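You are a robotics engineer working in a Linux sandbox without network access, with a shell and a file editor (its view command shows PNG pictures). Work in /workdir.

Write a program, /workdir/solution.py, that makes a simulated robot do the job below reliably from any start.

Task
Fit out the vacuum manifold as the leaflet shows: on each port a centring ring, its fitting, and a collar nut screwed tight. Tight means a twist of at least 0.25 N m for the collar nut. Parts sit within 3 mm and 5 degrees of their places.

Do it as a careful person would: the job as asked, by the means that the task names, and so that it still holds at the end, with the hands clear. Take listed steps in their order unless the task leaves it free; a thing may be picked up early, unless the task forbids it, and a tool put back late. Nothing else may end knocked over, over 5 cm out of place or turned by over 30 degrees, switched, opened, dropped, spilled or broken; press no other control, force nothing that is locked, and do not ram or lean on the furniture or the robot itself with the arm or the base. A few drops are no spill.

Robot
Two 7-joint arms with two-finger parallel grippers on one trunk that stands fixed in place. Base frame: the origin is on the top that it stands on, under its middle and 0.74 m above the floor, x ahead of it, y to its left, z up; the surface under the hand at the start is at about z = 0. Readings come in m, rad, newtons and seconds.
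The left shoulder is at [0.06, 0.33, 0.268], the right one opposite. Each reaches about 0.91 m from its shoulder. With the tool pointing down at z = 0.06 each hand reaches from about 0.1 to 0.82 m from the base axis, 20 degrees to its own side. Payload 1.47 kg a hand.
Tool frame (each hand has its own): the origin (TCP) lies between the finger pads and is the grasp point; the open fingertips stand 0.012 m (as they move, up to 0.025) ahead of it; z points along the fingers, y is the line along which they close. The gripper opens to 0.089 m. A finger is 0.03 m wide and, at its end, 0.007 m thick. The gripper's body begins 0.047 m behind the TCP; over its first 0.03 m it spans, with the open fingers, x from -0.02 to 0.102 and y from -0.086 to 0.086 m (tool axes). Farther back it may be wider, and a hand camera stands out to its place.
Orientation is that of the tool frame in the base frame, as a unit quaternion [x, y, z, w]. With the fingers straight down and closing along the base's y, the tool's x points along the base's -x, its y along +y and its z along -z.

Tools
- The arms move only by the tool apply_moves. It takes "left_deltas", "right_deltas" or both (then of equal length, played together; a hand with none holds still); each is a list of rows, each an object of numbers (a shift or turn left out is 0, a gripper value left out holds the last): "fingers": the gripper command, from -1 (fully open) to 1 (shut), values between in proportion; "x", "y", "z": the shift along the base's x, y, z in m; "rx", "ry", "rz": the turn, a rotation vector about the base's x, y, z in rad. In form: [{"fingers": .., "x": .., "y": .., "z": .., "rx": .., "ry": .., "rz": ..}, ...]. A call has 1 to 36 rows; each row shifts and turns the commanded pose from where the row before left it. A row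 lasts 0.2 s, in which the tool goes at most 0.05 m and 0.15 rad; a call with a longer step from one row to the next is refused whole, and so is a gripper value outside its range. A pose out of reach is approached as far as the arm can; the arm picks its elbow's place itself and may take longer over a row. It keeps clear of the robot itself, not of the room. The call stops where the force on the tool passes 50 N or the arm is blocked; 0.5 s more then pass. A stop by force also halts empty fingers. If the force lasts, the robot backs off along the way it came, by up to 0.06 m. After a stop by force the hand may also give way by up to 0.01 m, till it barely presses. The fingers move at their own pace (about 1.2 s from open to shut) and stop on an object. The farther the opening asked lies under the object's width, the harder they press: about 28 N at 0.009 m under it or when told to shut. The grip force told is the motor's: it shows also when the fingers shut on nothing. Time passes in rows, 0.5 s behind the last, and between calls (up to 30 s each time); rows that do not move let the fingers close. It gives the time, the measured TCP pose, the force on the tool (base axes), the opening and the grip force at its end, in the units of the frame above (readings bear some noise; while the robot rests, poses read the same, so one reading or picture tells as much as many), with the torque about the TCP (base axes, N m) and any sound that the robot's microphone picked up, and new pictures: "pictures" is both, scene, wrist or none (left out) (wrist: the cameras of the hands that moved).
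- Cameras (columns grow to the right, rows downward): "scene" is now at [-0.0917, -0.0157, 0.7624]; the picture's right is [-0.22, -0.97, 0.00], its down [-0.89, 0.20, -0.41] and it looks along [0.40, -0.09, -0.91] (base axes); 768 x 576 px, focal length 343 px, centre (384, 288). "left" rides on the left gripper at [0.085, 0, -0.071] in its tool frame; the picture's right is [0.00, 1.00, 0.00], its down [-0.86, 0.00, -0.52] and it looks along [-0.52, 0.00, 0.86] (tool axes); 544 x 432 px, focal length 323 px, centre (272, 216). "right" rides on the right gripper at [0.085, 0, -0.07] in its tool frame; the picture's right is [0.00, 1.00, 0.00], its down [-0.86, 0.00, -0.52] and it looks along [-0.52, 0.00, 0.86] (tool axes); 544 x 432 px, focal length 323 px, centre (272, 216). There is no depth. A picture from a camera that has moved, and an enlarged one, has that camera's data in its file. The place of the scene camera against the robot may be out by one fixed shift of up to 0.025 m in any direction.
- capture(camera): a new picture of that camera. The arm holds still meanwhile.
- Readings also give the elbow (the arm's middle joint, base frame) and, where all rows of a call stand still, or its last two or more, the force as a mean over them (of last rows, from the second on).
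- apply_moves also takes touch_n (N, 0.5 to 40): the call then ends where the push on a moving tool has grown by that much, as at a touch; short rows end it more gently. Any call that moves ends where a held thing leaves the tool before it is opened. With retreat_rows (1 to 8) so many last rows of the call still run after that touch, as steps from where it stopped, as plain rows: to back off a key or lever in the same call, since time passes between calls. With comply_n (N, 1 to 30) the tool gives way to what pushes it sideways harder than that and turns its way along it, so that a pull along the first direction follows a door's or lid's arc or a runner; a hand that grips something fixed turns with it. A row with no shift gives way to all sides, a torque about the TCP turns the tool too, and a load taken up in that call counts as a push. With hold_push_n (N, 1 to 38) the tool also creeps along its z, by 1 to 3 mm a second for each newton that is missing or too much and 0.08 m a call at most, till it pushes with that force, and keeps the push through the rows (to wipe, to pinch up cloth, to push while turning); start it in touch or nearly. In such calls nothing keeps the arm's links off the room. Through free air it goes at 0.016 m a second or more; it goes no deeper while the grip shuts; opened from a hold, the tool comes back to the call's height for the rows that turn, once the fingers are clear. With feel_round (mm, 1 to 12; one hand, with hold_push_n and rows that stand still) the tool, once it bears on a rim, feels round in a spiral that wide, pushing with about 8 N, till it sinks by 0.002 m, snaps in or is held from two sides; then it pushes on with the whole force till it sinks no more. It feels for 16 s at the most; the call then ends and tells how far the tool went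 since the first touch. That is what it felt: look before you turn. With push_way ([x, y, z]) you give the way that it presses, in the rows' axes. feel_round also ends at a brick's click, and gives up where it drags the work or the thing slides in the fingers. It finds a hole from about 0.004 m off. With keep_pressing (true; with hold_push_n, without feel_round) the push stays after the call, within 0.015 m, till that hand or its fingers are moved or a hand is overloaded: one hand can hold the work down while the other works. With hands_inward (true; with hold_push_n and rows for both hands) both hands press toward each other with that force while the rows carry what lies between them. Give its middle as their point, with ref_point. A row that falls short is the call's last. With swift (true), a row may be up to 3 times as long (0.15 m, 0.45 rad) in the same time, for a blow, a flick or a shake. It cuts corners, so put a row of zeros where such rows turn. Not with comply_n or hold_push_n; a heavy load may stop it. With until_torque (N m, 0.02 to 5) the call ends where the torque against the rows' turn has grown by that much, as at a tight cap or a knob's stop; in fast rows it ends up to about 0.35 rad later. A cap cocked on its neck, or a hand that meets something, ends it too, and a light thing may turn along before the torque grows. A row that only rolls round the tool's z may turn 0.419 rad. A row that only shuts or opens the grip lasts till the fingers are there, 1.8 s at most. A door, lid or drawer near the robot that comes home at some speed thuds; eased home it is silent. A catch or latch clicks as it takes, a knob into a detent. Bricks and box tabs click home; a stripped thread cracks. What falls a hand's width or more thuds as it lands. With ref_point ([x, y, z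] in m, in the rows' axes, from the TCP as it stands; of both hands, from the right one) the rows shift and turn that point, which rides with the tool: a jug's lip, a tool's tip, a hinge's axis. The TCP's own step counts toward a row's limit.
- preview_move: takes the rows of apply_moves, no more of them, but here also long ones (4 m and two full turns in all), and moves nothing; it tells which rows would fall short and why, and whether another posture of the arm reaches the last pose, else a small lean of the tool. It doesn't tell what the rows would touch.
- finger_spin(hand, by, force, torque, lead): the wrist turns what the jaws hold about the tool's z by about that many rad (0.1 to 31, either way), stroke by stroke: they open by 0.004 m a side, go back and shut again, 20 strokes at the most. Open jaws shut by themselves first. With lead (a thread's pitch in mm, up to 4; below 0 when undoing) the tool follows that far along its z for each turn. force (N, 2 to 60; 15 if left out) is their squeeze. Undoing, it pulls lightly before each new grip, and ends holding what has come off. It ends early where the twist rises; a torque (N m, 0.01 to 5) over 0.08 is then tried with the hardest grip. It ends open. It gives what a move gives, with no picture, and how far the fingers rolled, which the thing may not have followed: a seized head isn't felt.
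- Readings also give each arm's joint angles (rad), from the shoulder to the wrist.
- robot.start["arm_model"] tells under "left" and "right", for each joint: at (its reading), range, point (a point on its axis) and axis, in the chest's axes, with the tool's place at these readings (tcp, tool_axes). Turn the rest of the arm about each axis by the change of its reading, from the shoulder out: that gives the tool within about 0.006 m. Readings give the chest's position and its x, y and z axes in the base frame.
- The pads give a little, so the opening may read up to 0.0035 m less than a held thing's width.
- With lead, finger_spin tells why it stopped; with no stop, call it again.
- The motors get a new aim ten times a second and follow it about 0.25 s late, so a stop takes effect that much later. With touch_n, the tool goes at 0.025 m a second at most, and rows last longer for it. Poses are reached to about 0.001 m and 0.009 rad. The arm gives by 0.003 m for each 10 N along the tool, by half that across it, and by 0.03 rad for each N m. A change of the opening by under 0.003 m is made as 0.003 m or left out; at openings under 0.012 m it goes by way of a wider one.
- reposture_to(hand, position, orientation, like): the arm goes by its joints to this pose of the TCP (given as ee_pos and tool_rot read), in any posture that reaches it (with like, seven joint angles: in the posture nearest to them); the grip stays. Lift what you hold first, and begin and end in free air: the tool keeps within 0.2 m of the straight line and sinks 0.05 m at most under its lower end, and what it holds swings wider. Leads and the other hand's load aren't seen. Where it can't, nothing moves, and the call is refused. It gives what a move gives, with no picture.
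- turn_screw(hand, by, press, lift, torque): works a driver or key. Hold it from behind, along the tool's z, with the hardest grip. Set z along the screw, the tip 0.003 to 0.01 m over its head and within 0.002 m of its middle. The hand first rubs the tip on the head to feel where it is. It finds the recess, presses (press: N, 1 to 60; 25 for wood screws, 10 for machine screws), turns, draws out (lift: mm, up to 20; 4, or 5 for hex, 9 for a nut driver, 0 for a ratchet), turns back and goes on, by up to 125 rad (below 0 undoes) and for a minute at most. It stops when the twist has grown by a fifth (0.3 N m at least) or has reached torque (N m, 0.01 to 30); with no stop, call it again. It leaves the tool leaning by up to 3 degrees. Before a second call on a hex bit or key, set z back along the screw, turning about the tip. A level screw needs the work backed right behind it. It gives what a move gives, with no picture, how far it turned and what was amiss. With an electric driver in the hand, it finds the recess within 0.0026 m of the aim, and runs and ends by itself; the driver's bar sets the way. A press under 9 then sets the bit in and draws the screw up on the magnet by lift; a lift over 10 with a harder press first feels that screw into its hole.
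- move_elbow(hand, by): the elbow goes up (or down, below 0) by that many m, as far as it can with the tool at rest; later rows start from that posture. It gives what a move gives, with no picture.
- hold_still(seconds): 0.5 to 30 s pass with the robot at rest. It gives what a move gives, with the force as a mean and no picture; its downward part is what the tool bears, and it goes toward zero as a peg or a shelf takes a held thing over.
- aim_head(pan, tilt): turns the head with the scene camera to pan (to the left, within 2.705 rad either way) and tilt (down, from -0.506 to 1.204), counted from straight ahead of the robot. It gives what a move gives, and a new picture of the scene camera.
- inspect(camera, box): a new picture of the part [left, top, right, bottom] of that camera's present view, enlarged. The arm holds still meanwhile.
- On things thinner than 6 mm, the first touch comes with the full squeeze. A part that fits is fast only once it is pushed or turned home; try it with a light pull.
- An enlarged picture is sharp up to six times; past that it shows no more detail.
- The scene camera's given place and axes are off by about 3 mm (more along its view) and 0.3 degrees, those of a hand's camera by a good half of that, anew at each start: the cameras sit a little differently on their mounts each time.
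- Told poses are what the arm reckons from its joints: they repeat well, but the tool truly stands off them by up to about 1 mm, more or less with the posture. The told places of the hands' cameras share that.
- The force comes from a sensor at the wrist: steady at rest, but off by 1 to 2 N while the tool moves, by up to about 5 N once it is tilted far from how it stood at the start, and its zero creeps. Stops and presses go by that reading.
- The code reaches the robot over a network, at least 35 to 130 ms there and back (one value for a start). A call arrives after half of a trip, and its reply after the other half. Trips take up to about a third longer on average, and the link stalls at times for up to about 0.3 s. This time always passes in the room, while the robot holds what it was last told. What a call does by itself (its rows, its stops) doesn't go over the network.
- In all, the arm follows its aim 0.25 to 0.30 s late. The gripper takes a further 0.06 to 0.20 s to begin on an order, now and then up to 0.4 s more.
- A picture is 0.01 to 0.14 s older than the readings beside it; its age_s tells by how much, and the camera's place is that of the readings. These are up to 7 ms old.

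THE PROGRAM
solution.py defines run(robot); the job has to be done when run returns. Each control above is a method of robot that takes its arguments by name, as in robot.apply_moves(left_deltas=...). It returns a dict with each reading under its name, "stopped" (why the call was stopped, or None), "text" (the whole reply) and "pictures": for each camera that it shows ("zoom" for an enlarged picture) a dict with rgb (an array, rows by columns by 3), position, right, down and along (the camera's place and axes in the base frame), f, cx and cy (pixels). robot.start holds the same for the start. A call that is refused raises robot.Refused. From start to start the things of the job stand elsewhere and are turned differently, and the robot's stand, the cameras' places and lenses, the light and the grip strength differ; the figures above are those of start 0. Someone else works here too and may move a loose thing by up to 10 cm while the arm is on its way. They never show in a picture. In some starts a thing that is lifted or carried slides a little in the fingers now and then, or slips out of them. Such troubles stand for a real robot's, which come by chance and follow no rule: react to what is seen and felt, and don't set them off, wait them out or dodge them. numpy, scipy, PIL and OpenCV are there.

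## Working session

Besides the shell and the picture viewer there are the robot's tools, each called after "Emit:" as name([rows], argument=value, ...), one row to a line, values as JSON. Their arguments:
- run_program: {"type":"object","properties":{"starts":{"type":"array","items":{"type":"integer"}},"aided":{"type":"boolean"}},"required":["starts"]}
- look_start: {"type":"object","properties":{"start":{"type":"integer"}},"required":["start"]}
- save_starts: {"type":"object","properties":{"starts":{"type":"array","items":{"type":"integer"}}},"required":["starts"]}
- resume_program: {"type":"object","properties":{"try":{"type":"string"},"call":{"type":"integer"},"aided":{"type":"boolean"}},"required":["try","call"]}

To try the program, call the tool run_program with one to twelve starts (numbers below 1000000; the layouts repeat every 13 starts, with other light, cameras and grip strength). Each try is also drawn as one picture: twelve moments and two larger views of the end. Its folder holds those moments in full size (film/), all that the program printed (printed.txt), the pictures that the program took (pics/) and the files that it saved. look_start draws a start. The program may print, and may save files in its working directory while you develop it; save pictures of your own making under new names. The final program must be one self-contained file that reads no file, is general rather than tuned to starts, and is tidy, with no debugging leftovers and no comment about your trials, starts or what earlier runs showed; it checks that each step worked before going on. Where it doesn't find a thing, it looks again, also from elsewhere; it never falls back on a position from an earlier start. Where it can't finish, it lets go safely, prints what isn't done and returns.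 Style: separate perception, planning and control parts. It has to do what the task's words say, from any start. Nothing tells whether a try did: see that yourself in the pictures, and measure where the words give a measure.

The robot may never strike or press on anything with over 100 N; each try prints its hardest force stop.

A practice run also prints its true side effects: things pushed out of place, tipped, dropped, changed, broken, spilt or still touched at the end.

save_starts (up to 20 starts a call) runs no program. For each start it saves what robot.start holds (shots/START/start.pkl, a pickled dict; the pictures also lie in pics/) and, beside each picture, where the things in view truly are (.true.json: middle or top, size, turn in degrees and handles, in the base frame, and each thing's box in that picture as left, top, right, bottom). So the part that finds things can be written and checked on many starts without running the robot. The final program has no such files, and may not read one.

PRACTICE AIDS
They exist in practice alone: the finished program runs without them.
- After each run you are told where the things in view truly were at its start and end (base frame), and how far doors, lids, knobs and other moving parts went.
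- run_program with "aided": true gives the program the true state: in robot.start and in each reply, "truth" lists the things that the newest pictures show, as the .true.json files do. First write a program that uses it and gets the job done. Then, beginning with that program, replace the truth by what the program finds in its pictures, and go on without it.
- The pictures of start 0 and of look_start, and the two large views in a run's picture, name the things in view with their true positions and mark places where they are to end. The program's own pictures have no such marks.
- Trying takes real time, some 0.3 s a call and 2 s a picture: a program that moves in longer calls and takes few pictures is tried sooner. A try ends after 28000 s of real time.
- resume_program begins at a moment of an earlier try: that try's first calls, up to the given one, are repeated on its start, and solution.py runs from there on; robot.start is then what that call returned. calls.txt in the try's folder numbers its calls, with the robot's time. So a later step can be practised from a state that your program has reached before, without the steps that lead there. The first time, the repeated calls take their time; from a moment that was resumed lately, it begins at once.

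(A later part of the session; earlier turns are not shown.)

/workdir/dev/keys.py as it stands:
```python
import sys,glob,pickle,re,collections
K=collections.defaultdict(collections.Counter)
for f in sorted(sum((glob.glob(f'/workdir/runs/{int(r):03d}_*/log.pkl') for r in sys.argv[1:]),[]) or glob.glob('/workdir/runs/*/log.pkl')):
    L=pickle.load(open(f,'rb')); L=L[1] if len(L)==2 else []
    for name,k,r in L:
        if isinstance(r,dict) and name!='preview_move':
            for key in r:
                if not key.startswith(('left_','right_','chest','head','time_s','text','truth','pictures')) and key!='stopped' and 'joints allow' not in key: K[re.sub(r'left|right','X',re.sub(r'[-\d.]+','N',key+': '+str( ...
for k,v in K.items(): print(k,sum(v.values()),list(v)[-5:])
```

Emit:
run_program(starts=[21,27,28,29,20,24], aided=true)

```text
start 21: the program ran to its end; ended at 687 s after 314 calls; force stops 0; side effects: none; picture: runs/023_start21/film.png
truly, at the start (base frame, m): centring ring middle [0.347, -0.041, 0.007], turned 88.0 degrees; vent plug middle [0.443, 0.181, 0.024], turned 10.0 degrees; centring ring middle [0.403, -0.047, 0.007], turned 3.0 degrees; vacuum sensor middle [0.347, 0.046, 0.026], turned -8.0 degrees; centring ring middle [0.289, 0.182, 0.007], turned 11.0 degrees; hose nozzle middle [0.145, -0.093, 0.024], turned -59.0 degrees; collar nut middle [0.4, -0.15, 0.013], turned 120.0 degrees; collar nut middle [0.144, -0.188, 0.013], turned 71.0 degrees; collar nut middle [0.323, -0.334, 0.013], turned -71.0 degrees; leaflet middle [0.56, -0.173, 0.133], turned -91.0 degrees; stirrer gland middle [0.262, -0.469, 0.077], turned -90.0 degrees; stem thermometer middle [0.2, -0.469, 0.049], turned -90.0 degrees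; paddle stirrer middle [0.475, -0.565, 0.09], turned -90.0 degrees; gland cap middle [0.3, -0.58, 0.007], turned -90.0 degrees; scrap tray middle [0.29, 0.287, 0.018], turned -90.0 degrees
truly, at the end (base frame, m): vent plug middle [0.26, -0.018, 0.106], turned -32.0 degrees; vacuum sensor middle [0.259, -0.107, 0.108], turned -18.0 degrees; hose nozzle middle [0.259, -0.197, 0.106], turned -50.0 degrees; collar nut middle [0.26, -0.018, 0.08], turned 136.0 degrees; collar nut middle [0.26, -0.198, 0.08], turned 25.0 degrees; collar nut middle [0.26, -0.108, 0.08], turned -40.0 degrees; hand nut middle [0.26, 0.518, 0.084], turned -90.0 degrees; stirrer gland middle [0.262, -0.469, 0.077], turned -90.0 degrees; stem thermometer middle [0.2, -0.469, 0.049], turned -90.0 degrees; pump cover middle [0.26, 0.472, 0.077], turned -90.0 degrees; hand nut middle [0.26, 0.426, 0.084], turned -90.0 degrees; bearing plate middle [0.26, 0.472, 0.061], turned -90.0 degrees; wear plate middle [0.26, 0.472, 0.052], turned -90.0 degrees; thermometer pocket middle [0.138, -0.469, 0.05], turned -90.0 degrees; glass kettle middle [0.303, -0.725, 0.07], turned -90.0 degrees; gland cap middle [0.3, -0.58, 0.007], turned -90.0 degrees
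Trying again: stopped in row 4 (left hand): the held thing left the tool; the commanded pose is now the measur
Trying again: the collar nut is no longer where it was.
The manifold is fitted out.
sim 686.6 real 802 cpu 42 calls 314 pics 69

start 27: the program ran to its end; ended at 718 s after 309 calls; force stops 0; side effects: none; picture: runs/023_start27/film.png
truly, at the start (base frame, m): centring ring middle [0.262, -0.199, 0.007], turned 146.0 degrees; vent plug middle [0.18, -0.326, 0.024], turned -93.0 degrees; centring ring middle [0.129, -0.119, 0.007], turned 113.0 degrees; vacuum sensor middle [0.435, -0.096, 0.026], turned 166.0 degrees; centring ring middle [0.367, -0.276, 0.007], turned -28.0 degrees; hose nozzle middle [0.136, -0.487, 0.024], turned 136.0 degrees; collar nut middle [0.363, -0.515, 0.013], turned -55.0 degrees; collar nut middle [0.118, -0.588, 0.013], turned 42.0 degrees; collar nut middle [0.391, -0.367, 0.013], turned 76.0 degrees; stem thermometer middle [0.2, -0.769, 0.049], turned -90.0 degrees; stirrer gland middle [0.262, -0.769, 0.077], turned -90.0 degrees; thermometer pocket middle [0.138, -0.769, 0.05], turned -90.0 degrees; hand nut middle [0.26, 0.126, 0.084], turned -90.0 degrees; scrap tray middle [0.29, -0.013, 0.018], turned -90.0 degrees; leaflet middle [0.539, 0.172, 0.133], turned -90.0 degrees; pump cover middle [0.26, 0.172, 0.077], turned -90.0 degrees
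truly, at the end (base frame, m): vent plug middle [0.26, -0.318, 0.106], turned -97.0 degrees; vacuum sensor middle [0.26, -0.407, 0.108], turned 114.0 degrees; centring ring middle [0.26, -0.318, 0.079], turned 12.0 degrees; hose nozzle middle [0.261, -0.498, 0.106], turned 169.0 degrees; collar nut middle [0.26, -0.318, 0.08], turned -83.0 degrees; collar nut middle [0.26, -0.498, 0.08], turned 93.0 degrees; collar nut middle [0.26, -0.408, 0.08], turned 4.0 degrees; hand nut middle [0.26, 0.218, 0.084], turned -90.0 degrees
Trying again: stopped in row 4 (right hand): the held thing left the tool; the commanded pose is now the measu
Trying again: stopped in row 4 (right hand): the held thing left the tool; the commanded pose is now the measu
The manifold is fitted out.
sim 717.8 real 840 cpu 40 calls 309 pics 76

start 28: the program ran to its end; ended at 660 s after 296 calls; force stops 0; side effects: none; picture: runs/023_start28/film.png
truly, at the start (base frame, m): centring ring middle [0.159, -0.016, 0.007], turned 81.0 degrees; vent plug middle [0.358, -0.2, 0.024], turned -53.0 degrees; centring ring middle [0.388, -0.073, 0.007], turned 118.0 degrees; vacuum sensor middle [0.378, 0.12, 0.026], turned 99.0 degrees; centring ring middle [0.22, 0.058, 0.007], turned 129.0 degrees; hose nozzle middle [0.299, 0.087, 0.024], turned -24.0 degrees; collar nut middle [0.333, -0.286, 0.013], turned -121.0 degrees; collar nut middle [0.397, -0.404, 0.013], turned -168.0 degrees; collar nut middle [0.146, -0.154, 0.013], turned 77.0 degrees; paddle stirrer middle [0.475, -0.615, 0.09], turned -90.0 degrees; leaflet middle [0.572, -0.138, 0.133], turned -97.0 degrees; gland cap middle [0.3, -0.63, 0.007], turned -90.0 degrees; head plate middle [0.152,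 -0.645, 0.022], turned 90.0 degrees
truly, at the end (base frame, m): vent plug middle [0.259, -0.068, 0.106], turned -54.0 degrees; vacuum sensor middle [0.26, -0.158, 0.108], turned 68.0 degrees; hose nozzle middle [0.259, -0.248, 0.106], turned -55.0 degrees; collar nut middle [0.26, -0.248, 0.08], turned -103.0 degrees; collar nut middle [0.26, -0.158, 0.08], turned -132.0 degrees; collar nut middle [0.26, -0.068, 0.08], turned 100.0 degrees; stirrer gland middle [0.262, -0.519, 0.077], turned -90.0 degrees; stem thermometer middle [0.2, -0.519, 0.049], turned -90.0 degrees; thermometer pocket middle [0.138, -0.519, 0.05], turned -90.0 degrees; gland cap middle [0.3, -0.63, 0.007], turned -90.0 degrees; head plate middle [0.152, -0.645, 0.022], turned 90.0 degrees; paddle stirrer middle [0.475, -0.615, 0.09], turned -90.0 degrees; glass kettle middle [0.303, -0.775, 0.07], turned -90.0 degrees; leaflet middle [0.539, 0.422, 0.133], turned -90.0 degrees
Trying again: stopped in row 6 (left hand): the held thing left the tool; the commanded pose is now the measur
The manifold is fitted out.
sim 660.1 real 739 cpu 39 calls 296 pics 74

start 29: the program ran to its end; ended at 987 s after 555 calls; force stops 0; side effects: none; picture: runs/023_start29/film.png
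truly, at the start (base frame, m): centring ring middle [0.372, -0.077, 0.007], turned 23.0 degrees; vent plug middle [0.172, -0.062, 0.024], turned -84.0 degrees; centring ring middle [0.451, 0.202, 0.007], turned 164.0 degrees; vacuum sensor middle [0.135, 0.168, 0.026], turned -121.0 degrees; centring ring middle [0.156, -0.164, 0.007], turned 140.0 degrees; hose nozzle middle [0.226, 0.068, 0.024], turned -5.0 degrees; collar nut middle [0.337, 0.097, 0.013], turned 81.0 degrees; collar nut middle [0.36, -0.25, 0.013], turned 128.0 degrees; collar nut middle [0.377, -0.165, 0.013], turned -161.0 degrees; leaflet middle [0.588, -0.131, 0.133], turned -87.0 degrees; stirrer gland middle [0.262, -0.469, 0.077], turned -90.0 degrees; scrap tray middle [0.29, 0.287, 0.018], turned -90.0 degrees; stem thermometer middle [0.2, -0.469, 0.049], turned -90.0 degrees; hand nut middle [0.26, 0.426, 0.084], turned -90.0 degrees; paddle stirrer middle [0.475, -0.565, 0.09], turned -90.0 degrees
truly, at the end (base frame, m): vent plug middle [0.26, -0.018, 0.106], turned -75.0 degrees; vacuum sensor middle [0.261, -0.108, 0.108], turned -154.0 degrees; centring ring middle [0.261, -0.108, 0.079], turned 150.0 degrees; hose nozzle middle [0.26, -0.198, 0.106], turned -34.0 degrees; collar nut middle [0.261, -0.199, 0.102], turned 111.0 degrees; collar nut middle [0.26, -0.108, 0.08], turned 107.0 degrees; collar nut middle [0.26, -0.018, 0.08], turned -162.0 degrees; hand nut middle [0.26, 0.518, 0.084], turned -90.0 degrees; stirrer gland middle [0.262, -0.469, 0.077], turned -90.0 degrees; stem thermometer middle [0.2, -0.469, 0.049], turned -90.0 degrees; pump cover middle [0.26, 0.472, 0.077], turned -90.0 degrees; hand nut middle [0.26, 0.426, 0.084], turned -90.0 degrees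; bearing plate middle [0.26, 0.472, 0.061], turned -90.0 degrees; wear plate middle [0.26, 0.472, 0.052], turned -90.0 degrees; thermometer pocket middle [0.138, -0.469, 0.05], turned -90.0 degrees; glass kettle middle [0.303, -0.725, 0.07], turned -90.0 degrees
Trying again: stopped in row 5 (left hand): the held thing left the tool; the commanded pose is now the measur
Trying again: stopped in row 1 (left hand): the held thing left the tool; the commanded pose is now the measur
Trying again: stopped in row 1 (left hand): the held thing left the tool; the commanded pose is now the measur
Trying again: the hand met something on its way down.
Trying again: stopped in row 3 (right hand): the held thing left the tool; the commanded pose is now the measu
Trying again: the hand met something on its way down.
Trying again: stopped in row 6 (right hand): the held thing left the tool; the commanded pose is now the measu
Trying again: stopped in row 6 (right hand): the held thing left the tool; the commanded pose is now the measu
Stopped: what lies on HOSE cannot be made out.
Not done: the collar nut on HOSE.
sim 987.3 real 1023 cpu 98 calls 555 pics 144

start 20: the program ran to its end; ended at 690 s after 290 calls; force stops 0; side effects: none; picture: runs/023_start20/film.png
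truly, at the start (base frame, m): centring ring middle [0.35, -0.035, 0.007], turned -161.0 degrees; vent plug middle [0.363, -0.218, 0.024], turned -19.0 degrees; centring ring middle [0.359, 0.029, 0.007], turned 57.0 degrees; vacuum sensor middle [0.211, 0.076, 0.026], turned -31.0 degrees; centring ring middle [0.026, 0.097, 0.007], turned -108.0 degrees; hose nozzle middle [0.266, 0.18, 0.024], turned -34.0 degrees; collar nut middle [0.155, -0.128, 0.013], turned 26.0 degrees; collar nut middle [0.328, -0.302, 0.013], turned -35.0 degrees; collar nut middle [0.499, -0.359, 0.013], turned 167.0 degrees; leaflet middle [0.529, -0.09, 0.133], turned -94.0 degrees; stirrer gland middle [0.262, -0.469, 0.077], turned -90.0 degrees; stem thermometer middle [0.2, -0.469, 0.049], turned -90.0 degrees; scrap tray middle [0.29, 0.287, 0.018], turned -90.0 degrees; paddle stirrer middle [0.475, -0.565, 0.09], turned -90.0 degrees; gland cap middle [0.3, -0.58, 0.007], turned -90.0 degrees
truly, at the end (base frame, m): vent plug middle [0.26, -0.018, 0.106], turned 11.0 degrees; centring ring middle [0.26, -0.108, 0.079], turned 38.0 degrees; vacuum sensor middle [0.26, -0.108, 0.108], turned -50.0 degrees; hose nozzle middle [0.26, -0.197, 0.106], turned 35.0 degrees; collar nut middle [0.26, -0.108, 0.08], turned -12.0 degrees; collar nut middle [0.26, -0.018, 0.08], turned 12.0 degrees; collar nut middle [0.26, -0.198, 0.08], turned -174.0 degrees; hand nut middle [0.26, 0.518, 0.084], turned -90.0 degrees; stirrer gland middle [0.262, -0.469, 0.077], turned -90.0 degrees; stem thermometer middle [0.2, -0.469, 0.049], turned -90.0 degrees; pump cover middle [0.26, 0.472, 0.077], turned -90.0 degrees; hand nut middle [0.26, 0.426, 0.084], turned -90.0 degrees; thermometer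 pocket middle [0.138, -0.469, 0.05], turned -90.0 degrees; glass kettle middle [0.303, -0.725, 0.07], turned -90.0 degrees; gland cap middle [0.3, -0.58, 0.007], turned -90.0 degrees; head plate middle [0.152, -0.595, 0.022], turned 90.0 degrees
Trying again: stopped in row 4 (right hand): the held thing left the tool; the commanded pose is now the measu
Trying again: stopped in row 4 (right hand): the held thing left the tool; the commanded pose is now the measu
Trying again: the collar nut is no longer where it was.
The manifold is fitted out.
sim 690.0 real 779 cpu 38 calls 290 pics 76

start 24: the program ran to its end; ended at 673 s after 288 calls; force stops 0; side effects: none; picture: runs/023_start24/film.png
truly, at the start (base frame, m): centring ring middle [0.399, -0.063, 0.007], turned -87.0 degrees; vent plug middle [0.166, 0.112, 0.024], turned 148.0 degrees; centring ring middle [0.392, 0.019, 0.007], turned 65.0 degrees; vacuum sensor middle [0.191, 0.183, 0.026], turned 127.0 degrees; centring ring middle [0.47, 0.171, 0.007], turned 52.0 degrees; hose nozzle middle [0.153, -0.039, 0.024], turned 149.0 degrees; collar nut middle [0.212, -0.32, 0.013], turned 175.0 degrees; collar nut middle [0.365, -0.298, 0.013], turned -16.0 degrees; collar nut middle [0.342, -0.161, 0.013], turned -153.0 degrees; leaflet middle [0.579, -0.106, 0.133], turned -91.0 degrees; stirrer gland middle [0.262, -0.469, 0.077], turned -90.0 degrees; scrap tray middle [0.29, 0.287, 0.018], turned -90.0 degrees; stem thermometer middle [0.2, -0.469, 0.049], turned -90.0 degrees; paddle stirrer middle [0.475, -0.565, 0.09], turned -90.0 degrees; hand nut middle [0.26, 0.426, 0.084], turned -90.0 degrees; leaflet middle [0.539, 0.472, 0.133], turned -90.0 degrees
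truly, at the end (base frame, m): vent plug middle [0.26, -0.017, 0.106], turned 148.0 degrees; vacuum sensor middle [0.26, -0.107, 0.108], turned 97.0 degrees; hose nozzle middle [0.26, -0.198, 0.106], turned 107.0 degrees; collar nut middle [0.26, -0.198, 0.08], turned -133.0 degrees; collar nut middle [0.26, -0.108, 0.08], turned -19.0 degrees; collar nut middle [0.26, -0.018, 0.08], turned -132.0 degrees; hand nut middle [0.26, 0.518, 0.084], turned -90.0 degrees; stirrer gland middle [0.262, -0.469, 0.077], turned -90.0 degrees; stem thermometer middle [0.2, -0.469, 0.049], turned -90.0 degrees; pump cover middle [0.26, 0.472, 0.077], turned -90.0 degrees; hand nut middle [0.26, 0.426, 0.084], turned -90.0 degrees; bearing plate middle [0.26, 0.472, 0.061], turned -90.0 degrees; wear plate middle [0.26, 0.472, 0.052], turned -90.0 degrees; thermometer pocket middle [0.138, -0.469, 0.05], turned -90.0 degrees; glass kettle middle [0.303, -0.725, 0.07], turned -90.0 degrees; gland cap middle [0.3, -0.58, 0.007], turned -90.0 degrees
The manifold is fitted out.
sim 673.0 real 759 cpu 29 calls 288 pics 65
```

```bash
cd /workdir && python3 dev/keys.py 23; python3 dev/errs.py 23; python3 dev/drops.py 23; grep -v "fingers rolled\|strokes" runs/023_start29/trace.txt | tail -45 | cut -c1-250
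```

```text
taken:  256 ['23:21', '23:24', '23:27', '23:28', '23:29']
N times; it has an f, cx and cy of its own:  248 ['23:21', '23:24', '23:27', '23:28', '23:29']
X hand out of reach, approached as far as the arm can: row N 121 ['23:21', '23:24', '23:27', '23:28', '23:29']
stopped in row N (X hand): the force on the tool changed by as much as was asked; the commanded pose now lies on the row's line, a 32 ['23:21', '23:24', '23:27', '23:28', '23:29']
stopped in row N (X hand): the held thing X the tool; the commanded pose is now the measured one 13 ['23:20', '23:21', '23:27', '23:28', '23:29']
fingers rolled: N 29 ['23:21', '23:24', '23:27', '23:28', '23:29']
strokes: N 29 ['23:21', '23:24', '23:27', '23:28', '23:29']
heard: thud 3 ['23:28', '23:29']
023 20 lrin(-0.8,-0.2) lrin(-0.3,-0.4) rrin(+0.1,-0.1) rplu(-1.5,-0.1) rsen(+0.2,+0.1) rnoz(+0.3,-0.2) rnut(+0.1,+0.0) rnut(+0.2,+0.1) rnut(+0.3,+0.1)
023 21 lrin(-0.0,+0.0) lrin(-0.4,-0.3) lrin(-0.1,-0.1) lplu(-1.0,+0.9) lsen(-0.5,+0.1) lnoz(+0.1,+0.1) lnut(-0.3,+0.1) rnut(+1.6,-0.0) rnut(-1.5,+0.2)
023 24 lrin(+0.1,-0.5) lrin(-0.6,-0.2) lrin(+0.3,-0.1) lplu(-1.6,-0.9) rsen(-0.7,-0.6) rnoz(-0.1,+0.1) rnut(+0.8,+0.8) rnut(-0.2,-0.7) lnut(+2.1,-0.2)
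023 27 rrin(+0.2,+0.2) rrin(+0.5,-0.5) rrin(+0.3,+0.6) rplu(-0.7,+0.3) rsen(+0.3,+0.0) rnoz(-0.3,+0.2) rnut(+0.2,-0.3) rnut(+1.0,+0.2) rnut(-0.2,-0.2)
023 28 lrin(+0.3,+0.6) lrin(+0.6,+0.7) lrin(+0.0,+0.3) lplu(-0.6,+0.3) lsen(+0.3,+1.0) lnoz(-0.3,+0.0) lnut(+0.1,+0.2) rnut(+0.3,-0.0) rnut(-1.0,+0.6)
023 29 lrin(-0.2,-0.2) lrin(-0.2,-0.4)
cols: e_rel xy | e_home xy | below-port xy | wander xy | seen-home xy
centring ring 17 mean [-0.   -0.04 -0.02 -0.02  0.    0.    0.09  0.08  0.02 -0.02] 
      sd [0.38 0.37 0.59 0.57 0.   0.   0.38 0.29 0.28 0.26]
fit 15 mean [-0.41  0.09 -0.28 -0.03  0.   -0.07  0.12 -0.08 -0.13  0.05] 
      sd [0.6  0.46 0.71 0.83 0.37 0.51 0.36 0.33 0.22 0.31]
collar nut 15 mean [ 0.24  0.06  0.19  0.2  -0.12 -0.01 -0.08 -0.06 -0.07 -0.15] 
      sd [0.87 0.34 0.94 0.63 0.83 0.49 0.19 0.16 0.49 0.28]
023 20 right hose nozzle # 159 dt 1.6 row 4 / 4 [-0.1, -0.0, 15.8] tcp [0.2658, 0.18, 0.0927] -> [([0.257, 0.192, 0.024], 0)] found [(163, '<nozzle [257.6, 191.2, 0.0] ax[0.0, 0.0, 1.0]')]
023 20 right collar nut # 188 dt 1.3 row 4 / 4 [-0.1, -0.1, 20.0] tcp [0.3269, -0.3021, 0.0899] -> [([0.32, -0.306, 0.013], 0)] found [(192, '<nut [320.3, -306.7, 0.0] ax[0.0, 0.0, 1.0]')]
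   slide 023 20 129 <plug [-0.3, 0.1, 46.6] ax[0.006, 0.0, -1.0] s0.91> 0.0253 -> <plug [0.4, -0.1, 49.7] ax[0.031, -0.0, -1.0] s0.88> 
023 21 left vacuum sensor # 142 dt 1.3 row 4 / 4 [-0.0, 0.0, 15.0] tcp [0.3475, 0.0459, 0.0923] -> [([0.346, 0.042, 0.026], 0)] found [(146, '<sensor [346.8, 41.5, -0.0] ax[0.0, 0.0, 1.0]')]
   slide 023 21 114 <plug [0.1, 0.0, 46.7] ax[0.001, -0.0, -1.0] s1.00> 0.0252 -> <plug [0.9, -0.6, 54.2] ax[0.032, 0.0, -0.999] s0.87> 
   slide 023 21 123 <plug [0.9, -0.6, 54.2] ax[0.032, 0.0, -0.999] s0.87> 0.0252 -> <plug [-0.3, -0.4, 56.1] ax[0.022, -0.0, -1.0] s0.94> 
023 27 right vent plug # 116 dt 1.3 row 4 / 4 [0.1, 0.1, 14.9] tcp [0.3609, -0.1699, 0.0915] -> [([0.357, -0.168, 0.024], 0)] found [(120, '<plug [357.9, -168.0, -0.0] ax[0.0, 0.0, 1.0]')]
023 27 right hose nozzle # 171 dt 1.3 row 4 / 4 [0.0, 0.0, 16.2] tcp [0.1338, -0.4841, 0.0949] -> [([0.133, -0.488, 0.024], 0)] found [(175, '<nozzle [133.5, -488.5, -0.0] ax[0.0, 0.0, 1.0]')]
   slide 023 27 131 <plug [0.1, 0.0, 46.7] ax[0.003, -0.0, -1.0] s1.00> 0.0252 -> <plug [2.5, 0.5, 46.7] ax[0.003, -0.0, -1.0] s0.71> 
023 28 left centring ring # 80 dt 3.5 row 6 / 10 [16.4, -23.9, 0.0] tcp [0.218, -0.1071, 0.1545] -> [([0.181, -0.056, 0.007], 0), ([0.259, -0.068, 0.079], 0)] found [(85, '<ring [181.4, -56.6, 0.0] ax[0.0, 0.0, 1.0]')]
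   slide 023 28 82 <ring [0.7, 0.0, 28.1] ax[0.0, 0.0, -1.0] s1.00> 0.0307 -> <ring [2.3, -1.6, 28.1] ax[0.0, -0.0, -1.0] s0.59> 
[808 #496]    approach  -> <goal right [260.3, -107.5, 101.8] st[0.84, 0.3, 0.1, 0.0, 0.0, -1.54] c0.00> 
[885 #501]    spin right 25.0000 0.4500 -> False tcp[260.2, -108.1, 96.4] F[0.2, -0.1, 0.0] op0.0743 sq0.0
[914 #502]    STOP finger_spin the twist at the wrist rose to the torque asked for
[914 #502]    spin right 25.0000 0.4500 -> True tcp[259.8, -108.1, 96.0] F[0.1, -0.1, 0.3] op0.0749 sq0.0
[916 #504]    uppermost 1 -> <nut [259.9, -107.8, 67.0] ax[-0.0, -0.005, 1.0] l0.75 s0.87> home[260.3, -107.5]
[916 #504] > pick_up [<nut [370.5, 97.0, 0.0] ax[0.0, 0.0, 1.0] l0.91 s0.64>]
[921 #507]    approach  -> <goal right [370.5, 97.0, 29.6] st[0.94, 0.53, 0.03, 0.0, 0.0, -1.99] c0.06> 
[921 #508]    look  -> . -nut
[921 #508]    confirm <nut [369.8, 97.4, 0.0] ax[0.0, 0.0, 1.0] l0.91 s0.64> -> None 
[926 #511]    confirm <nut [369.8, 97.4, 0.0] ax[0.0, 0.0, 1.0] l0.91 s0.64> -> None 
[928 #512]    grip right <nut [369.6, 97.9, 0.0] ax[0.0, 0.0, 1.0] l0.91 s0.64> -> True tcp[370.1, 97.1, 30.0] F[0.3, 0.2, 0.4] op0.0491 sq27.5 held<nut [369.6, 97.9, 0.0] ax[0.001, 0.001, 1.0] l1.00 s1.00>
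[930 #513] > put_on 2
[932 #515]    STOP apply_moves stopped in row 6 (right hand): the held thing left the tool; the commanded pose is now the measured one
[932 #515]      heard: thud
Trying again: stopped in row 6 (right hand): the held thing left the tool; the commanded pose is now the measured one.
[932 #515] > back_off 
[933 #517]    find_held <pose [362.0, 30.0, 209.5]> <nut [-1.0, 0.0, 30.0] ax[0.001, -0.0, -1.0] l1.00 s1.00> 0.0000 -> <nut [7.3, -0.0, 38.8] ax[-0.455, -0.0, -0.891] l1.00 s0.21> 
[933 #517] > lose <nut [361.6, 30.9, 179.5] ax[-0.002, -0.002, 1.0] l1.00 s1.00>
[933 #519]    look  -> . +<nut [382.7, 95.3, -0.0] ax[0.0, 0.0, 1.0] l0.91 s0.65> -nut
[938 #521]    approach  -> <goal right [260.3, -197.5, 210.0] st[0.58, 0.24, 0.21, 0.0, 0.0, -1.98] c0.00> 
[938 #522]    uppermost 2 -> <nozzle [259.7, -198.3, 82.4] ax[-0.002, 0.0, 1.0] l0.76 s0.88> home[260.3, -197.5]
[938 #522] > pick_up [<nut [382.7, 95.3, -0.0] ax[0.0, 0.0, 1.0] l0.91 s0.65>]
[944 #525]    approach  -> <goal right [382.7, 95.3, 29.6] st[0.92, 0.53, 0.03, 0.0, 0.0, -1.97] c0.07> 
[944 #526]    look  -> . 
[944 #526]    confirm <nut [382.6, 95.8, -0.0] ax[0.0, 0.0, 1.0] l0.91 s0.65> -> None 
[949 #529]    confirm <nut [382.5, 95.8, -0.0] ax[0.0, 0.0, 1.0] l0.91 s0.65> -> None 
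[951 #530]    grip right <nut [382.3, 95.8, -0.0] ax[0.0, 0.0, 1.0] l0.91 s0.65> -> True tcp[381.8, 95.5, 29.4] F[0.2, 0.6, 0.0] op0.0488 sq27.5 held<nut [381.9, 95.6, -0.0] ax[-0.003, -0.002, 1.0] l1.00 s1.00>
[953 #531] > put_on 2
[957 #533]    approach  -> <goal right [260.3, -197.6, 96.4] st[0.58, 0.24, 0.1, -0.0, 0.0, -1.98] c0.00> 
[957 #534]    find_held <pose [260.2, -198.0, 209.0]> <nut [-0.1, 0.0, 29.4] ax[0.002, -0.0, -1.0] l1.00 s1.00> 0.0488 -> <nut [-0.2, 0.1, 29.4] ax[0.002, -0.0, -1.0] l1.00 s0.53> 
[957 #534]    line_up 2 <nozzle [260.3, -197.5, 82.0] ax[0.0, 0.0, 1.0] l1.00 s1.00> -> <nozzle [259.9, -197.9, 82.0] ax[0.0, 0.0, 1.0] l0.48 s0.87> 
[963 #536]    lower_onto <nozzle [259.9, -197.9, 82.0] ax[0.0, 0.0, 1.0] l0.48 s0.87> -> True tcp[260.1, -198.1, 117.3] F[0.3, -0.1, -1.4] op0.0488 sq27.8 held<nut [260.0, -197.9, 87.9] ax[0.001, -0.005, 1.0] l1.00 s1.00>
[966 #539]    uppermost 2 -> <nut [258.2, -187.1, 66.0] ax[-0.004, 0.001, 1.0] l0.83 s0.56> home[260.3, -197.5]
[968 #541]    approach  -> <goal right [260.3, -197.5, 210.0] st[0.58, 0.24, 0.21, 0.0, 0.0, -1.98] c0.00> 
[968 #542]    uppermost 2 -> <nut [258.3, -187.2, 65.8] ax[-0.002, 0.002, 1.0] l0.83 s0.57> home[260.3, -197.5]
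[971 #544]    approach  -> <goal right [260.3, -197.5, 210.0] st[0.58, 0.24, 0.21, 0.0, 0.0, -1.5] c0.00> 
[971 #545]    uppermost 2 -> <nut [253.5, -189.6, 66.0] ax[-0.004, 0.004, 1.0] l0.84 s0.57> home[260.3, -197.5]
[975 #547]    approach  -> <goal right [260.3, -197.5, 210.0] st[0.58, 0.24, 0.21, 0.0, 0.0, 0.0] c0.00> 
[975 #548]    uppermost 2 -> <nut [250.1, -206.0, 64.7] ax[0.009, 0.016, 1.0] l0.84 s0.63> home[260.3, -197.5]
[981 #551]    approach  -> <goal right [260.3, -197.5, 210.0] st[0.58, 0.24, 0.21, 0.0, 0.0, 1.5] c0.00> 
[981 #552]    uppermost 2 -> <nut [266.4, -208.4, 66.3] ax[0.0, -0.004, 1.0] l0.83 s0.49> home[260.3, -197.5]
Stopped: what lies on HOSE cannot be made out.
[981 #552] > finish 
Not done: the collar nut on HOSE.
sim 987.3 real 1023 cpu 98 calls 555 pics 144Traceback (most recent call last):
  File "/workdir/dev/drops.py", line 7, in <module>
    g,gl=[x for x in grips if x[0]<=n][-1]; side=gl.split()[3]; r=L[n-1][2]; p=parts_in(gl)[0]
         ~~~~~~~~~~~~~~~~~~~~~~~~~~~~~^^^^
IndexError: list index out of range
```

```bash
cd /workdir && grep -v "fingers rolled\|strokes" runs/023_start29/trace.txt | grep -v " confirm \| approach " | sed -n 12,175p | cut -c1-210
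```

```text
[57 #41]    look  -> . 
[62 #44]    look  -> . 
[67 #48]    look  -> . 
[67 #48]    calibrate <pose [260.0, -107.9, 0.0]> -> <pose [260.3, -107.5, 0.0]> n10 [-0.1, 0.1, 1.2] [-0.2, 0.1, 0.1]
[67 #48] > pick_up [<ring [372.7, -76.5, 0.0] ax[0.0, 0.0, 1.0] l0.97 s0.97>,<ring [449.9, 204.6, 0.0] ax[0.0, 0.0, 1.0] l0.86 s0.99>,<ring [156.0, -164.3, 0.0] ax[0.0, 0.0, 1.0] l0.99 s0.95>]
[73 #51]    look  -> . 
[80 #55]    STOP apply_moves stopped in row 1 (left hand): the held thing left the tool; the commanded pose is now the measured one
[82 #56]    STOP apply_moves stopped in row 5 (left hand): the held thing left the tool; the commanded pose is now the measured one
Trying again: stopped in row 5 (left hand): the held thing left the tool; the commanded pose is now the measured one.
[82 #56] > back_off 
[82 #58]    look  -> . +<ring [366.3, -67.8, -0.0] ax[0.0, 0.0, 1.0] l0.99 s1.00> -ring
[82 #58] > pick_up [<ring [449.9, 204.6, 0.0] ax[0.0, 0.0, 1.0] l0.86 s0.99>,<ring [156.0, -164.3, 0.0] ax[0.0, 0.0, 1.0] l0.99 s0.95>,<ring [366.3, -67.8, -0.0] ax[0.0, 0.0, 1.0] l0.99 s1.00>]
[89 #62]    look  -> . 
[96 #67]    STOP apply_moves stopped in row 1 (left hand): the held thing left the tool; the commanded pose is now the measured one
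Trying again: stopped in row 1 (left hand): the held thing left the tool; the commanded pose is now the measured one.
[98 #68] > back_off 
[98 #70]    look  -> . +<ring [404.7, -85.9, 0.0] ax[0.0, 0.0, 1.0] l0.98 s1.00> -ring
[98 #70] > pick_up [<ring [449.9, 204.6, 0.0] ax[0.0, 0.0, 1.0] l0.86 s0.99>,<ring [156.0, -164.3, 0.0] ax[0.0, 0.0, 1.0] l0.99 s0.95>,<ring [404.7, -85.9, 0.0] ax[0.0, 0.0, 1.0] l0.98 s1.00>]
[103 #73]    look  -> . 
[110 #77]    STOP apply_moves stopped in row 1 (left hand): the held thing left the tool; the commanded pose is now the measured one
Trying again: stopped in row 1 (left hand): the held thing left the tool; the commanded pose is now the measured one.
[112 #78] > back_off 
[112 #79]    look  -> . -ring
[122 #82]    look  -> . 
[133 #89]    look  -> . 
[143 #93]    look  -> . 
[152 #98]    look  -> . 
[157 #102]    look  -> . 
[165 #107]    look  -> . 
[175 #114]    look  -> . 
[179 #119]    look  -> . 
[179 #119] > pick_up [<ring [452.4, 206.5, 0.0] ax[0.0, 0.0, 1.0] l0.86 s0.99>,<ring [160.8, -159.5, 0.0] ax[0.0, 0.0, 1.0] l0.99 s0.95>]
[184 #122]    look  -> . 
Trying again: the hand met something on its way down.
[188 #125] > back_off 
[188 #126]    look  -> . 
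      PREVIEW left hand would fall short: row 19, 20, 21, 22 (row 19: the arm would meet the other arm; short by 0.027 m and 0.052 rad; no clear posture reaches the last pose from here; it does with the tool tu
      PREVIEW left hand would fall short: row 19, 20 (row 19: the arm would meet the other arm; short by 0.028 m and 0.052 rad; no clear posture reaches the last pose from here; it does with the tool turned by 
[197 #132]    look  -> . 
      PREVIEW left hand would fall short: row 1, 2, 3, 4, 5, 6, 7, 8 (row 1: the arm would meet the other arm; short by 0.093 m and 0.0 rad; no clear posture reaches the last pose from here; it does with the to
      PREVIEW left hand would fall short: row 2, 3, 4, 5, 6, 7, 8 (row 2: the arm would meet the other arm; short by 0.035 m and 0.436 rad; no clear posture reaches the last pose from here; it does with the too
      PREVIEW left hand would fall short: row 1, 2, 3, 4 (row 1: the arm would meet the other arm; short by 0.093 m and 0.0 rad; another posture of the arm reaches the last pose)
      PREVIEW left hand would fall short: row 3, 4, 5, 6 (row 3: the arm would meet the other arm; short by 0.013 m and 0.035 rad; another posture of the arm reaches the last pose)
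      PREVIEW left hand would fall short: row 1, 2 (row 1: the arm would meet the other arm; short by 0.122 m and 0.0 rad; another posture of the arm reaches the last pose)
[210 #144]    look  -> . 
[217 #147]    look  -> . 
[226 #151]    look  -> . 
[232 #154]    look  -> . 
[239 #158]    look  -> . 
[251 #163]    look  -> . 
[261 #170]    look  -> . 
[261 #170] > pick_up [<ring [449.4, 206.4, 0.0] ax[0.0, 0.0, 1.0] l0.86 s0.99>,<ring [156.7, -163.4, 0.0] ax[0.0, 0.0, 1.0] l0.99 s0.95>]
[270 #174]    look  -> . 
[277 #178]    grip left <ring [451.3, 201.9, 0.0] ax[0.0, 0.0, 1.0] l0.86 s0.99> -> True tcp[450.4, 201.8, 27.7] F[0.2, -0.8, 0.6] op0.0317 sq3.5 held<ring [451.2, 201.6, -0.0] ax[-0.001, -0.002, 1.0] l1.00 s1.
[278 #179] > put_on 0
[282 #182]    find_held <pose [260.1, -16.5, 153.2]> <ring [0.9, 0.0, 27.7] ax[-0.002, 0.0, -1.0] l1.00 s1.00> 0.0317 -> <ring [-0.0, -0.0, 27.7] ax[-0.002, 0.0, -1.0] l1.00 s0.97> 
[282 #182]    line_up 0 <port [260.3, -17.5, 60.0] ax[0.0, 0.0, 1.0] l1.00 s1.00> -> <port [260.1, -17.7, 60.0] ax[0.0, 0.0, 1.0] l0.96 s0.93> 
[287 #184]    lower_onto <port [260.1, -17.7, 60.0] ax[0.0, 0.0, 1.0] l0.96 s0.93> -> True tcp[260.5, -17.9, 100.7] F[0.0, -0.3, 0.2] op0.0317 sq2.9 held<ring [260.4, -17.7, 73.0] ax[0.002, -0.004, 1.0] l1.00 s
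[290 #187]    uppermost 0 -> <ring [260.3, -17.6, 71.5] ax[-0.002, -0.0, 1.0] l0.91 s0.96> home[260.3, -17.5]
      PREVIEW left hand would fall short: row 8, 9, 10, 11 (row 8: the arm would meet the other arm; short by 0.022 m and 0.052 rad; no clear posture reaches the last pose from here; it does with the tool turne
      PREVIEW left hand would fall short: row 8, 9, 10, 11 (row 8: the arm would meet the other arm; short by 0.022 m and 0.052 rad; no clear posture reaches the last pose from here; it does with the tool turne
      PREVIEW left hand would fall short: row 9, 10, 11, 12 (row 9: the arm would meet the other arm; short by 0.013 m and 0.087 rad; no clear posture reaches the last pose from here; it does with the tool turn
      PREVIEW left hand would fall short: row 9, 10, 11, 12 (row 9: the arm would meet the other arm; short by 0.013 m and 0.087 rad; no clear posture reaches the last pose from here; it does with the tool turn
[301 #195]    look  -> . -ring
[310 #200]    look  -> . 
      PREVIEW left hand would fall short: row 19, 20, 21, 22 (row 19: the arm would meet the other arm; short by 0.005 m and 0.017 rad; no clear posture reaches the last pose from here; it does with the tool tu
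      PREVIEW left hand would fall short: row 19, 20, 21, 22 (row 19: the arm would meet the other arm; short by 0.005 m and 0.017 rad; no clear posture reaches the last pose from here; it does with the tool tu
      PREVIEW left hand would fall short: row 20, 21, 22 (row 20: the arm would meet the other arm; short by 0.01 m and 0.017 rad; no clear posture reaches the last pose from here; it does with the tool turned 
      PREVIEW left hand would fall short: row 20, 21, 22 (row 20: the arm would meet the other arm; short by 0.01 m and 0.017 rad; no clear posture reaches the last pose from here; it does with the tool turned 
      PREVIEW left hand would fall short: row 20, 21, 22, 23, 24 (row 20: the arm would meet the other arm; short by 0.01 m and 0.017 rad; no clear posture reaches the last pose from here; it does with the tool
      PREVIEW left hand would fall short: row 19, 20, 21, 22 (row 19: the arm would meet the other arm; short by 0.011 m and 0.017 rad; no clear posture reaches the last pose from here; it does with the tool tu
      PREVIEW left hand would fall short: row 19, 20, 21, 22, 23, 24 (row 19: the arm would meet the other arm; short by 0.005 m and 0.017 rad; no clear posture reaches the last pose from here; it does with the
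      PREVIEW left hand would fall short: row 19, 20, 21, 22 (row 19: the arm would meet the other arm; short by 0.024 m and 0.087 rad; no clear posture reaches the last pose from here; it does with the tool tu
[325 #213]    look  -> . 
[334 #217]    look  -> . 
[341 #221]    look  -> . 
[351 #228]    look  -> . 
      PREVIEW left hand would fall short: row 24, 25, 26 (row 24: the arm would meet the other arm; short by 0.014 m and 0.035 rad; no clear posture reaches the last pose from here; it does with the tool turned
      PREVIEW left hand would fall short: row 24, 25, 26 (row 24: the arm would meet the other arm; short by 0.014 m and 0.035 rad; no clear posture reaches the last pose from here; it does with the tool turned
[360 #233]    look  -> . 
[370 #238]    look  -> . 
[370 #238] > pick_up [<ring [156.5, -164.3, 0.0] ax[0.0, 0.0, 1.0] l0.99 s0.95>]
      PREVIEW left hand would fall short: row 22, 23, 24, 25, 26, 27, 28 (row 22: joint 1 at its end (1 is at the shoulder); short by 0.029 m and 0.052 rad; another posture of the arm reaches the last pose)
      PREVIEW left hand would fall short: row 22, 23, 24, 25, 26, 27, 28 (row 22: joint 1 at its end (1 is at the shoulder); short by 0.026 m and 0.035 rad; another posture of the arm reaches the last pose)
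      PREVIEW left hand would fall short: row 22, 23, 24, 25, 26, 27, 28 (row 22: joint 1 at its end (1 is at the shoulder); short by 0.029 m and 0.017 rad; another posture of the arm reaches the last pose)
      PREVIEW left hand would fall short: row 22, 23, 24, 25, 26, 27, 28 (row 22: joint 1 at its end (1 is at the shoulder); short by 0.026 m and 0.017 rad; another posture of the arm reaches the last pose)
      PREVIEW left hand would fall short: row 21, 22, 23, 24, 25, 26, 27, 28 (row 21: joint 1 at its end (1 is at the shoulder); short by 0.011 m and 0.017 rad; another posture of the arm reaches the last pose)
      PREVIEW left hand would fall short: row 22, 23, 24, 25, 26, 27, 28 (row 22: joint 1 at its end (1 is at the shoulder); short by 0.027 m and 0.017 rad; another posture of the arm reaches the last pose)
      PREVIEW left hand would fall short: row 21, 22, 23, 24, 25, 26, 27, 28 (row 21: joint 1 at its end (1 is at the shoulder); short by 0.011 m and 0.017 rad; another posture of the arm reaches the last pose)
      PREVIEW left hand would fall short: row 22, 23, 24, 25, 26, 27, 28 (row 22: joint 1 at its end (1 is at the shoulder); short by 0.027 m and 0.035 rad; another posture of the arm reaches the last pose)
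      PREVIEW left hand would fall short: row 21, 22, 23, 24, 25, 26, 27, 28 (row 21: joint 1 at its end (1 is at the shoulder); short by 0.011 m and 0.017 rad; another posture of the arm reaches the last pose)
      PREVIEW left hand would fall short: row 22, 23, 24, 25, 26, 27, 28 (row 22: joint 1 at its end (1 is at the shoulder); short by 0.027 m and 0.052 rad; another posture of the arm reaches the last pose)
      PREVIEW left hand would fall short: row 21, 22, 23, 24, 25, 26, 27, 28 (row 21: joint 1 at its end (1 is at the shoulder); short by 0.014 m and 0.052 rad; another posture of the arm reaches the last pose)
      PREVIEW left hand would fall short: row 22, 23, 24, 25, 26, 27, 28 (row 22: joint 1 at its end (1 is at the shoulder); short by 0.028 m and 0.087 rad; another posture of the arm reaches the last pose)
      PREVIEW left hand would fall short: row 22, 23, 24, 25, 26, 27, 28 (row 22: joint 1 at its end (1 is at the shoulder); short by 0.029 m and 0.0 rad; another posture of the arm reaches the last pose)
      PREVIEW left hand would fall short: row 22, 23, 24, 25, 26, 27, 28 (row 22: joint 1 at its end (1 is at the shoulder); short by 0.027 m and 0.0 rad; another posture of the arm reaches the last pose)
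      PREVIEW left hand would fall short: row 21, 22, 23, 24, 25, 26, 27, 28 (row 21: joint 1 at its end (1 is at the shoulder); short by 0.01 m and 0.017 rad; another posture of the arm reaches the last pose)
      PREVIEW left hand would fall short: row 22, 23, 24, 25, 26, 27, 28 (row 22: joint 1 at its end (1 is at the shoulder); short by 0.026 m and 0.035 rad; another posture of the arm reaches the last pose)
      PREVIEW left hand would fall short: row 22, 23, 24, 25, 26, 27, 28 (row 22: joint 1 at its end (1 is at the shoulder); short by 0.029 m and 0.07 rad; another posture of the arm reaches the last pose)
      PREVIEW left hand would fall short: row 22, 23, 24, 25, 26, 27, 28 (row 22: joint 1 at its end (1 is at the shoulder); short by 0.026 m and 0.052 rad; another posture of the arm reaches the last pose)
      PREVIEW left hand would fall short: row 22, 23, 24, 25, 26, 27, 28 (row 22: joint 1 at its end (1 is at the shoulder); short by 0.029 m and 0.052 rad; another posture of the arm reaches the last pose)
      PREVIEW left hand would fall short: row 22, 23, 24, 25, 26, 27, 28 (row 22: joint 1 at its end (1 is at the shoulder); short by 0.027 m and 0.017 rad; another posture of the arm reaches the last pose)
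      PREVIEW left hand would fall short: row 22, 23, 24, 25, 26, 27, 28 (row 22: joint 1 at its end (1 is at the shoulder); short by 0.029 m and 0.07 rad; another posture of the arm reaches the last pose)
      PREVIEW left hand would fall short: row 22, 23, 24, 25, 26, 27, 28 (row 22: joint 1 at its end (1 is at the shoulder); short by 0.027 m and 0.035 rad; another posture of the arm reaches the last pose)
      PREVIEW left hand would fall short: row 21, 22, 23, 24, 25, 26, 27, 28 (row 21: joint 1 at its end (1 is at the shoulder); short by 0.013 m and 0.035 rad; another posture of the arm reaches the last pose)
      PREVIEW left hand would fall short: row 22, 23, 24, 25, 26, 27, 28 (row 22: joint 1 at its end (1 is at the shoulder); short by 0.028 m and 0.07 rad; another posture of the arm reaches the last pose)
      PREVIEW left hand would fall short: row 21, 22, 23, 24, 25, 26, 27, 28 (row 21: joint 1 at its end (1 is at the shoulder); short by 0.011 m and 0.035 rad; another posture of the arm reaches the last pose)
      PREVIEW left hand would fall short: row 22, 23, 24, 25, 26, 27, 28 (row 22: joint 1 at its end (1 is at the shoulder); short by 0.027 m and 0.087 rad; another posture of the arm reaches the last pose)
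      PREVIEW left hand would fall short: row 22, 23, 24, 25, 26, 27, 28 (row 22: joint 1 at its end (1 is at the shoulder); short by 0.029 m and 0.017 rad; another posture of the arm reaches the last pose)
      PREVIEW left hand would fall short: row 22, 23, 24, 25, 26, 27, 28 (row 22: joint 1 at its end (1 is at the shoulder); short by 0.026 m and 0.017 rad; another posture of the arm reaches the last pose)
      PREVIEW left hand would fall short: row 22, 23, 24, 25, 26, 27, 28 (row 22: joint 1 at its end (1 is at the shoulder); short by 0.03 m and 0.017 rad; another posture of the arm reaches the last pose)
      PREVIEW left hand would fall short: row 22, 23, 24, 25, 26, 27, 28 (row 22: joint 1 at its end (1 is at the shoulder); short by 0.027 m and 0.0 rad; another posture of the arm reaches the last pose)
      PREVIEW right hand would fall short: row 19 (row 19: the arm would meet the robot's body; short by 0.016 m and 0.0 rad; another posture of the arm reaches the last pose)
[398 #275]    look  -> . 
[406 #279]    grip right <ring [155.6, -163.6, 0.0] ax[0.0, 0.0, 1.0] l0.99 s0.95> -> True tcp[156.9, -163.9, 28.4] F[0.3, 0.6, -0.1] op0.0295 sq14.2 held<ring [156.7, -163.4, -0.0] ax[0.004, 0.001, 1.0] l1.00 
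[407 #280]    STOP apply_moves stopped in row 3 (right hand): the held thing left the tool; the commanded pose is now the measured one
Trying again: stopped in row 3 (right hand): the held thing left the tool; the commanded pose is now the measured one.
[407 #280] > back_off 
[408 #282]    find_held <pose [156.5, -164.3, 60.8]> <ring [0.4, 0.0, 28.4] ax[0.002, -0.0, -1.0] l1.00 s1.00> 0.0308 -> <ring [3.9, 1.1, 38.9] ax[0.013, 0.0, -1.0] l1.00 s0.21> 
[408 #282] > lose <ring [156.3, -163.8, 32.4] ax[0.004, -0.002, 1.0] l1.00 s1.00>
[410 #287]    look  -> . +<ring [157.1, -163.4, 0.0] ax[0.0, 0.0, 1.0] l0.98 s0.99> -ring cpu2.1
[420 #295]    look  -> . +<ring [474.9, -26.4, 3.8] ax[-0.322, -0.045, 0.946] l0.73 s0.96> cpu3.0
[420 #295] > pick_up [<ring [157.6, -164.2, 0.0] ax[0.0, 0.0, 1.0] l0.98 s0.99>,<ring [474.9, -26.4, 3.8] ax[-0.322, -0.045, 0.946] l0.73 s0.96>]
      PREVIEW left hand would fall short: row 27, 28 (row 27: the arm would meet the other arm; short by 0.11 m and 0.0 rad; another posture of the arm reaches the last pose)
[442 #304]    look  -> . 
[449 #308]    grip left <ring [157.9, -163.5, 0.0] ax[0.0, 0.0, 1.0] l0.98 s0.99> -> True tcp[157.9, -163.3, 28.1] F[0.2, -0.6, 0.7] op0.0317 sq3.1 held<ring [157.8, -163.4, -0.0] ax[-0.001, 0.002, 1.0] l1.00 s
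[450 #309] > put_on 1
[454 #313]    find_held <pose [260.0, -107.9, 153.5]> <ring [0.0, 0.0, 28.1] ax[0.002, -0.0, -1.0] l1.00 s1.00> 0.0317 -> <ring [0.2, 0.5, 28.1] ax[0.002, 0.0, -1.0] l1.00 s0.97> 
[454 #313]    line_up 1 <port [260.3, -107.5, 60.0] ax[0.0, 0.0, 1.0] l1.00 s1.00> -> <port [260.1, -107.5, 60.0] ax[0.0, 0.0, 1.0] l0.96 s0.94> 
[465 #320]    lower_onto <port [260.1, -107.5, 60.0] ax[0.0, 0.0, 1.0] l0.96 s0.94> -> True tcp[260.9, -107.8, 101.0] F[0.3, -0.9, 0.1] op0.0317 sq2.3 held<ring [260.4, -107.6, 72.9] ax[-0.003, 0.003, 1.0] l1.0
[468 #323]    uppermost 1 -> <ring [260.9, -107.5, 71.3] ax[0.001, 0.002, 1.0] l0.94 s0.96> home[260.3, -107.5]
[468 #323] > pick_up [<ring [474.9, -26.4, 3.8] ax[-0.322, -0.045, 0.946] l0.73 s0.96>]
[473 #327]    look  -> . -ring
Trying again: the hand met something on its way down.
[479 #330] > back_off 
[479 #332]    look  -> . 
[479 #332] > pick_up [<ring [475.8, -26.2, 3.6] ax[-0.307, -0.05, 0.95] l0.73 s0.96>]
[489 #337]    look  -> . +<ring [474.5, -26.2, -0.0] ax[0.0, 0.0, 1.0] l0.90 s0.63> -ring
[495 #340]    grip left <ring [476.5, -26.3, 2.4] ax[-0.206, 0.009, 0.978] l0.73 s0.96> -> True tcp[471.8, -25.7, 31.2] F[-1.3, -1.1, -0.2] op0.032 sq3.1 held<ring [476.3, -24.9, 2.4] ax[-0.2, -0.033, 0.979] l1
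[497 #341] > set_down 
[506 #346] > lose <ring [439.7, 149.1, 1.2] ax[-0.002, 0.002, 1.0] l1.00 s1.00>
[509 #350]    look  -> . +<ring [439.0, 149.3, 0.0] ax[0.0, 0.0, 1.0] l0.94 s0.97>
[509 #350] > pick_up [<ring [474.5, -26.2, -0.0] ax[0.0, 0.0, 1.0] l0.90 s0.63>,<ring [439.0, 149.3, 0.0] ax[0.0, 0.0, 1.0] l0.94 s0.97>]
[513 #353]    look  -> . 
[520 #357]    grip left <ring [439.1, 149.4, 0.0] ax[0.0, 0.0, 1.0] l0.94 s0.97> -> True tcp[438.5, 149.7, 28.5] F[0.0, -0.6, 1.1] op0.0317 sq2.6 held<ring [438.9, 149.9, -0.0] ax[0.0, 0.0, 1.0] l1.00 s1.00>
[521 #358] > put_on 2
[526 #361]    find_held <pose [259.7, -197.0, 153.8]> <ring [0.5, 0.0, 28.5] ax[0.0, 0.0, -1.0] l1.00 s1.00> 0.0317 -> <ring [-0.3, -0.1, 28.5] ax[0.0, -0.0, -1.0] l1.00 s0.98> 
[526 #361]    line_up 2 <port [260.3, -197.5, 60.0] ax[0.0, 0.0, 1.0] l1.00 s1.00> -> <port [260.3, -197.7, 60.0] ax[0.0, 0.0, 1.0] l0.97 s0.90> 
[531 #363]    lower_onto <port [260.3, -197.7, 60.0] ax[0.0, 0.0, 1.0] l0.97 s0.90> -> True tcp[260.7, -198.0, 101.1] F[0.2, -0.6, 0.0] op0.0317 sq2.1 held<ring [260.6, -197.6, 72.6] ax[-0.003, -0.001, 1.0] l1.
[534 #366]    uppermost 2 -> <ring [260.0, -197.2, 71.6] ax[-0.002, 0.001, 1.0] l0.95 s0.93> home[260.3, -197.5]
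[534 #366] > pick_up [<plug [172.5, -61.2, 0.0] ax[0.0, 0.0, 1.0] l0.85 s0.89>]
[539 #369]    look  -> . -ring
[545 #373]    grip left <plug [172.4, -61.3, 0.0] ax[0.0, 0.0, 1.0] l0.85 s0.89> -> True tcp[172.9, -61.5, 46.8] F[-0.1, -0.9, 0.4] op0.0256 sq28.6 held<plug [172.3, -61.4, 0.0] ax[0.004, 0.005, 1.0] l1.00 s1.0
[546 #374] > put_on 0
[549 #377]    find_held <pose [260.6, -18.0, 183.4]> <plug [-0.7, 0.0, 46.8] ax[0.005, -0.0, -1.0] l1.00 s1.00> 0.0256 -> <plug [-0.1, -0.6, 46.8] ax[0.005, 0.0, -1.0] l1.00 s0.90> 
[549 #377]    line_up 0 <ring [260.3, -17.5, 72.0] ax[0.0, 0.0, 1.0] l1.00 s1.00> -> <ring [260.5, -17.8, 72.0] ax[0.0, 0.0, 1.0] l0.89 s0.86> 
[554 #379]    lower_onto <ring [260.5, -17.8, 72.0] ax[0.0, 0.0, 1.0] l0.89 s0.86> -> True tcp[260.4, -18.4, 129.7] F[-0.1, -0.7, -1.1] op0.0256 sq27.9 held<plug [260.7, -18.0, 82.9] ax[0.001, 0.001, 1.0] l1.00
[557 #382]    uppermost 0 -> <plug [261.0, -18.3, 83.2] ax[0.005, -0.001, 1.0] l0.94 s0.97> home[260.3, -17.5]
[557 #382] > pick_up [<sensor [135.4, 167.6, -0.0] ax[0.0, 0.0, 1.0] l0.92 s0.89>]
[576 #388]    look  -> . -plug
[582 #392]    grip right <sensor [135.0, 168.0, -0.0] ax[0.0, 0.0, 1.0] l0.92 s0.89> -> True tcp[135.2, 167.6, 46.9] F[0.2, 0.1, 0.4] op0.0268 sq27.3 held<sensor [135.1, 167.8, -0.0] ax[0.001, -0.004, 1.0] l1.0
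[583 #393] > put_on 1
[588 #396]    find_held <pose [260.7, -107.8, 183.3]> <sensor [0.1, 0.0, 46.9] ax[-0.001, -0.0, -1.0] l1.00 s1.00> 0.0268 -> <sensor [0.6, 0.5, 46.9] ax[-0.001, 0.0, -1.0] l1.00 s0.98> 
[588 #396]    line_up 1 <ring [260.3, -107.5, 72.0] ax[0.0, 0.0, 1.0] l1.00 s1.00> -> <ring [260.4, -107.8, 72.0] ax[0.0, 0.0, 1.0] l0.89 s0.93> 
```

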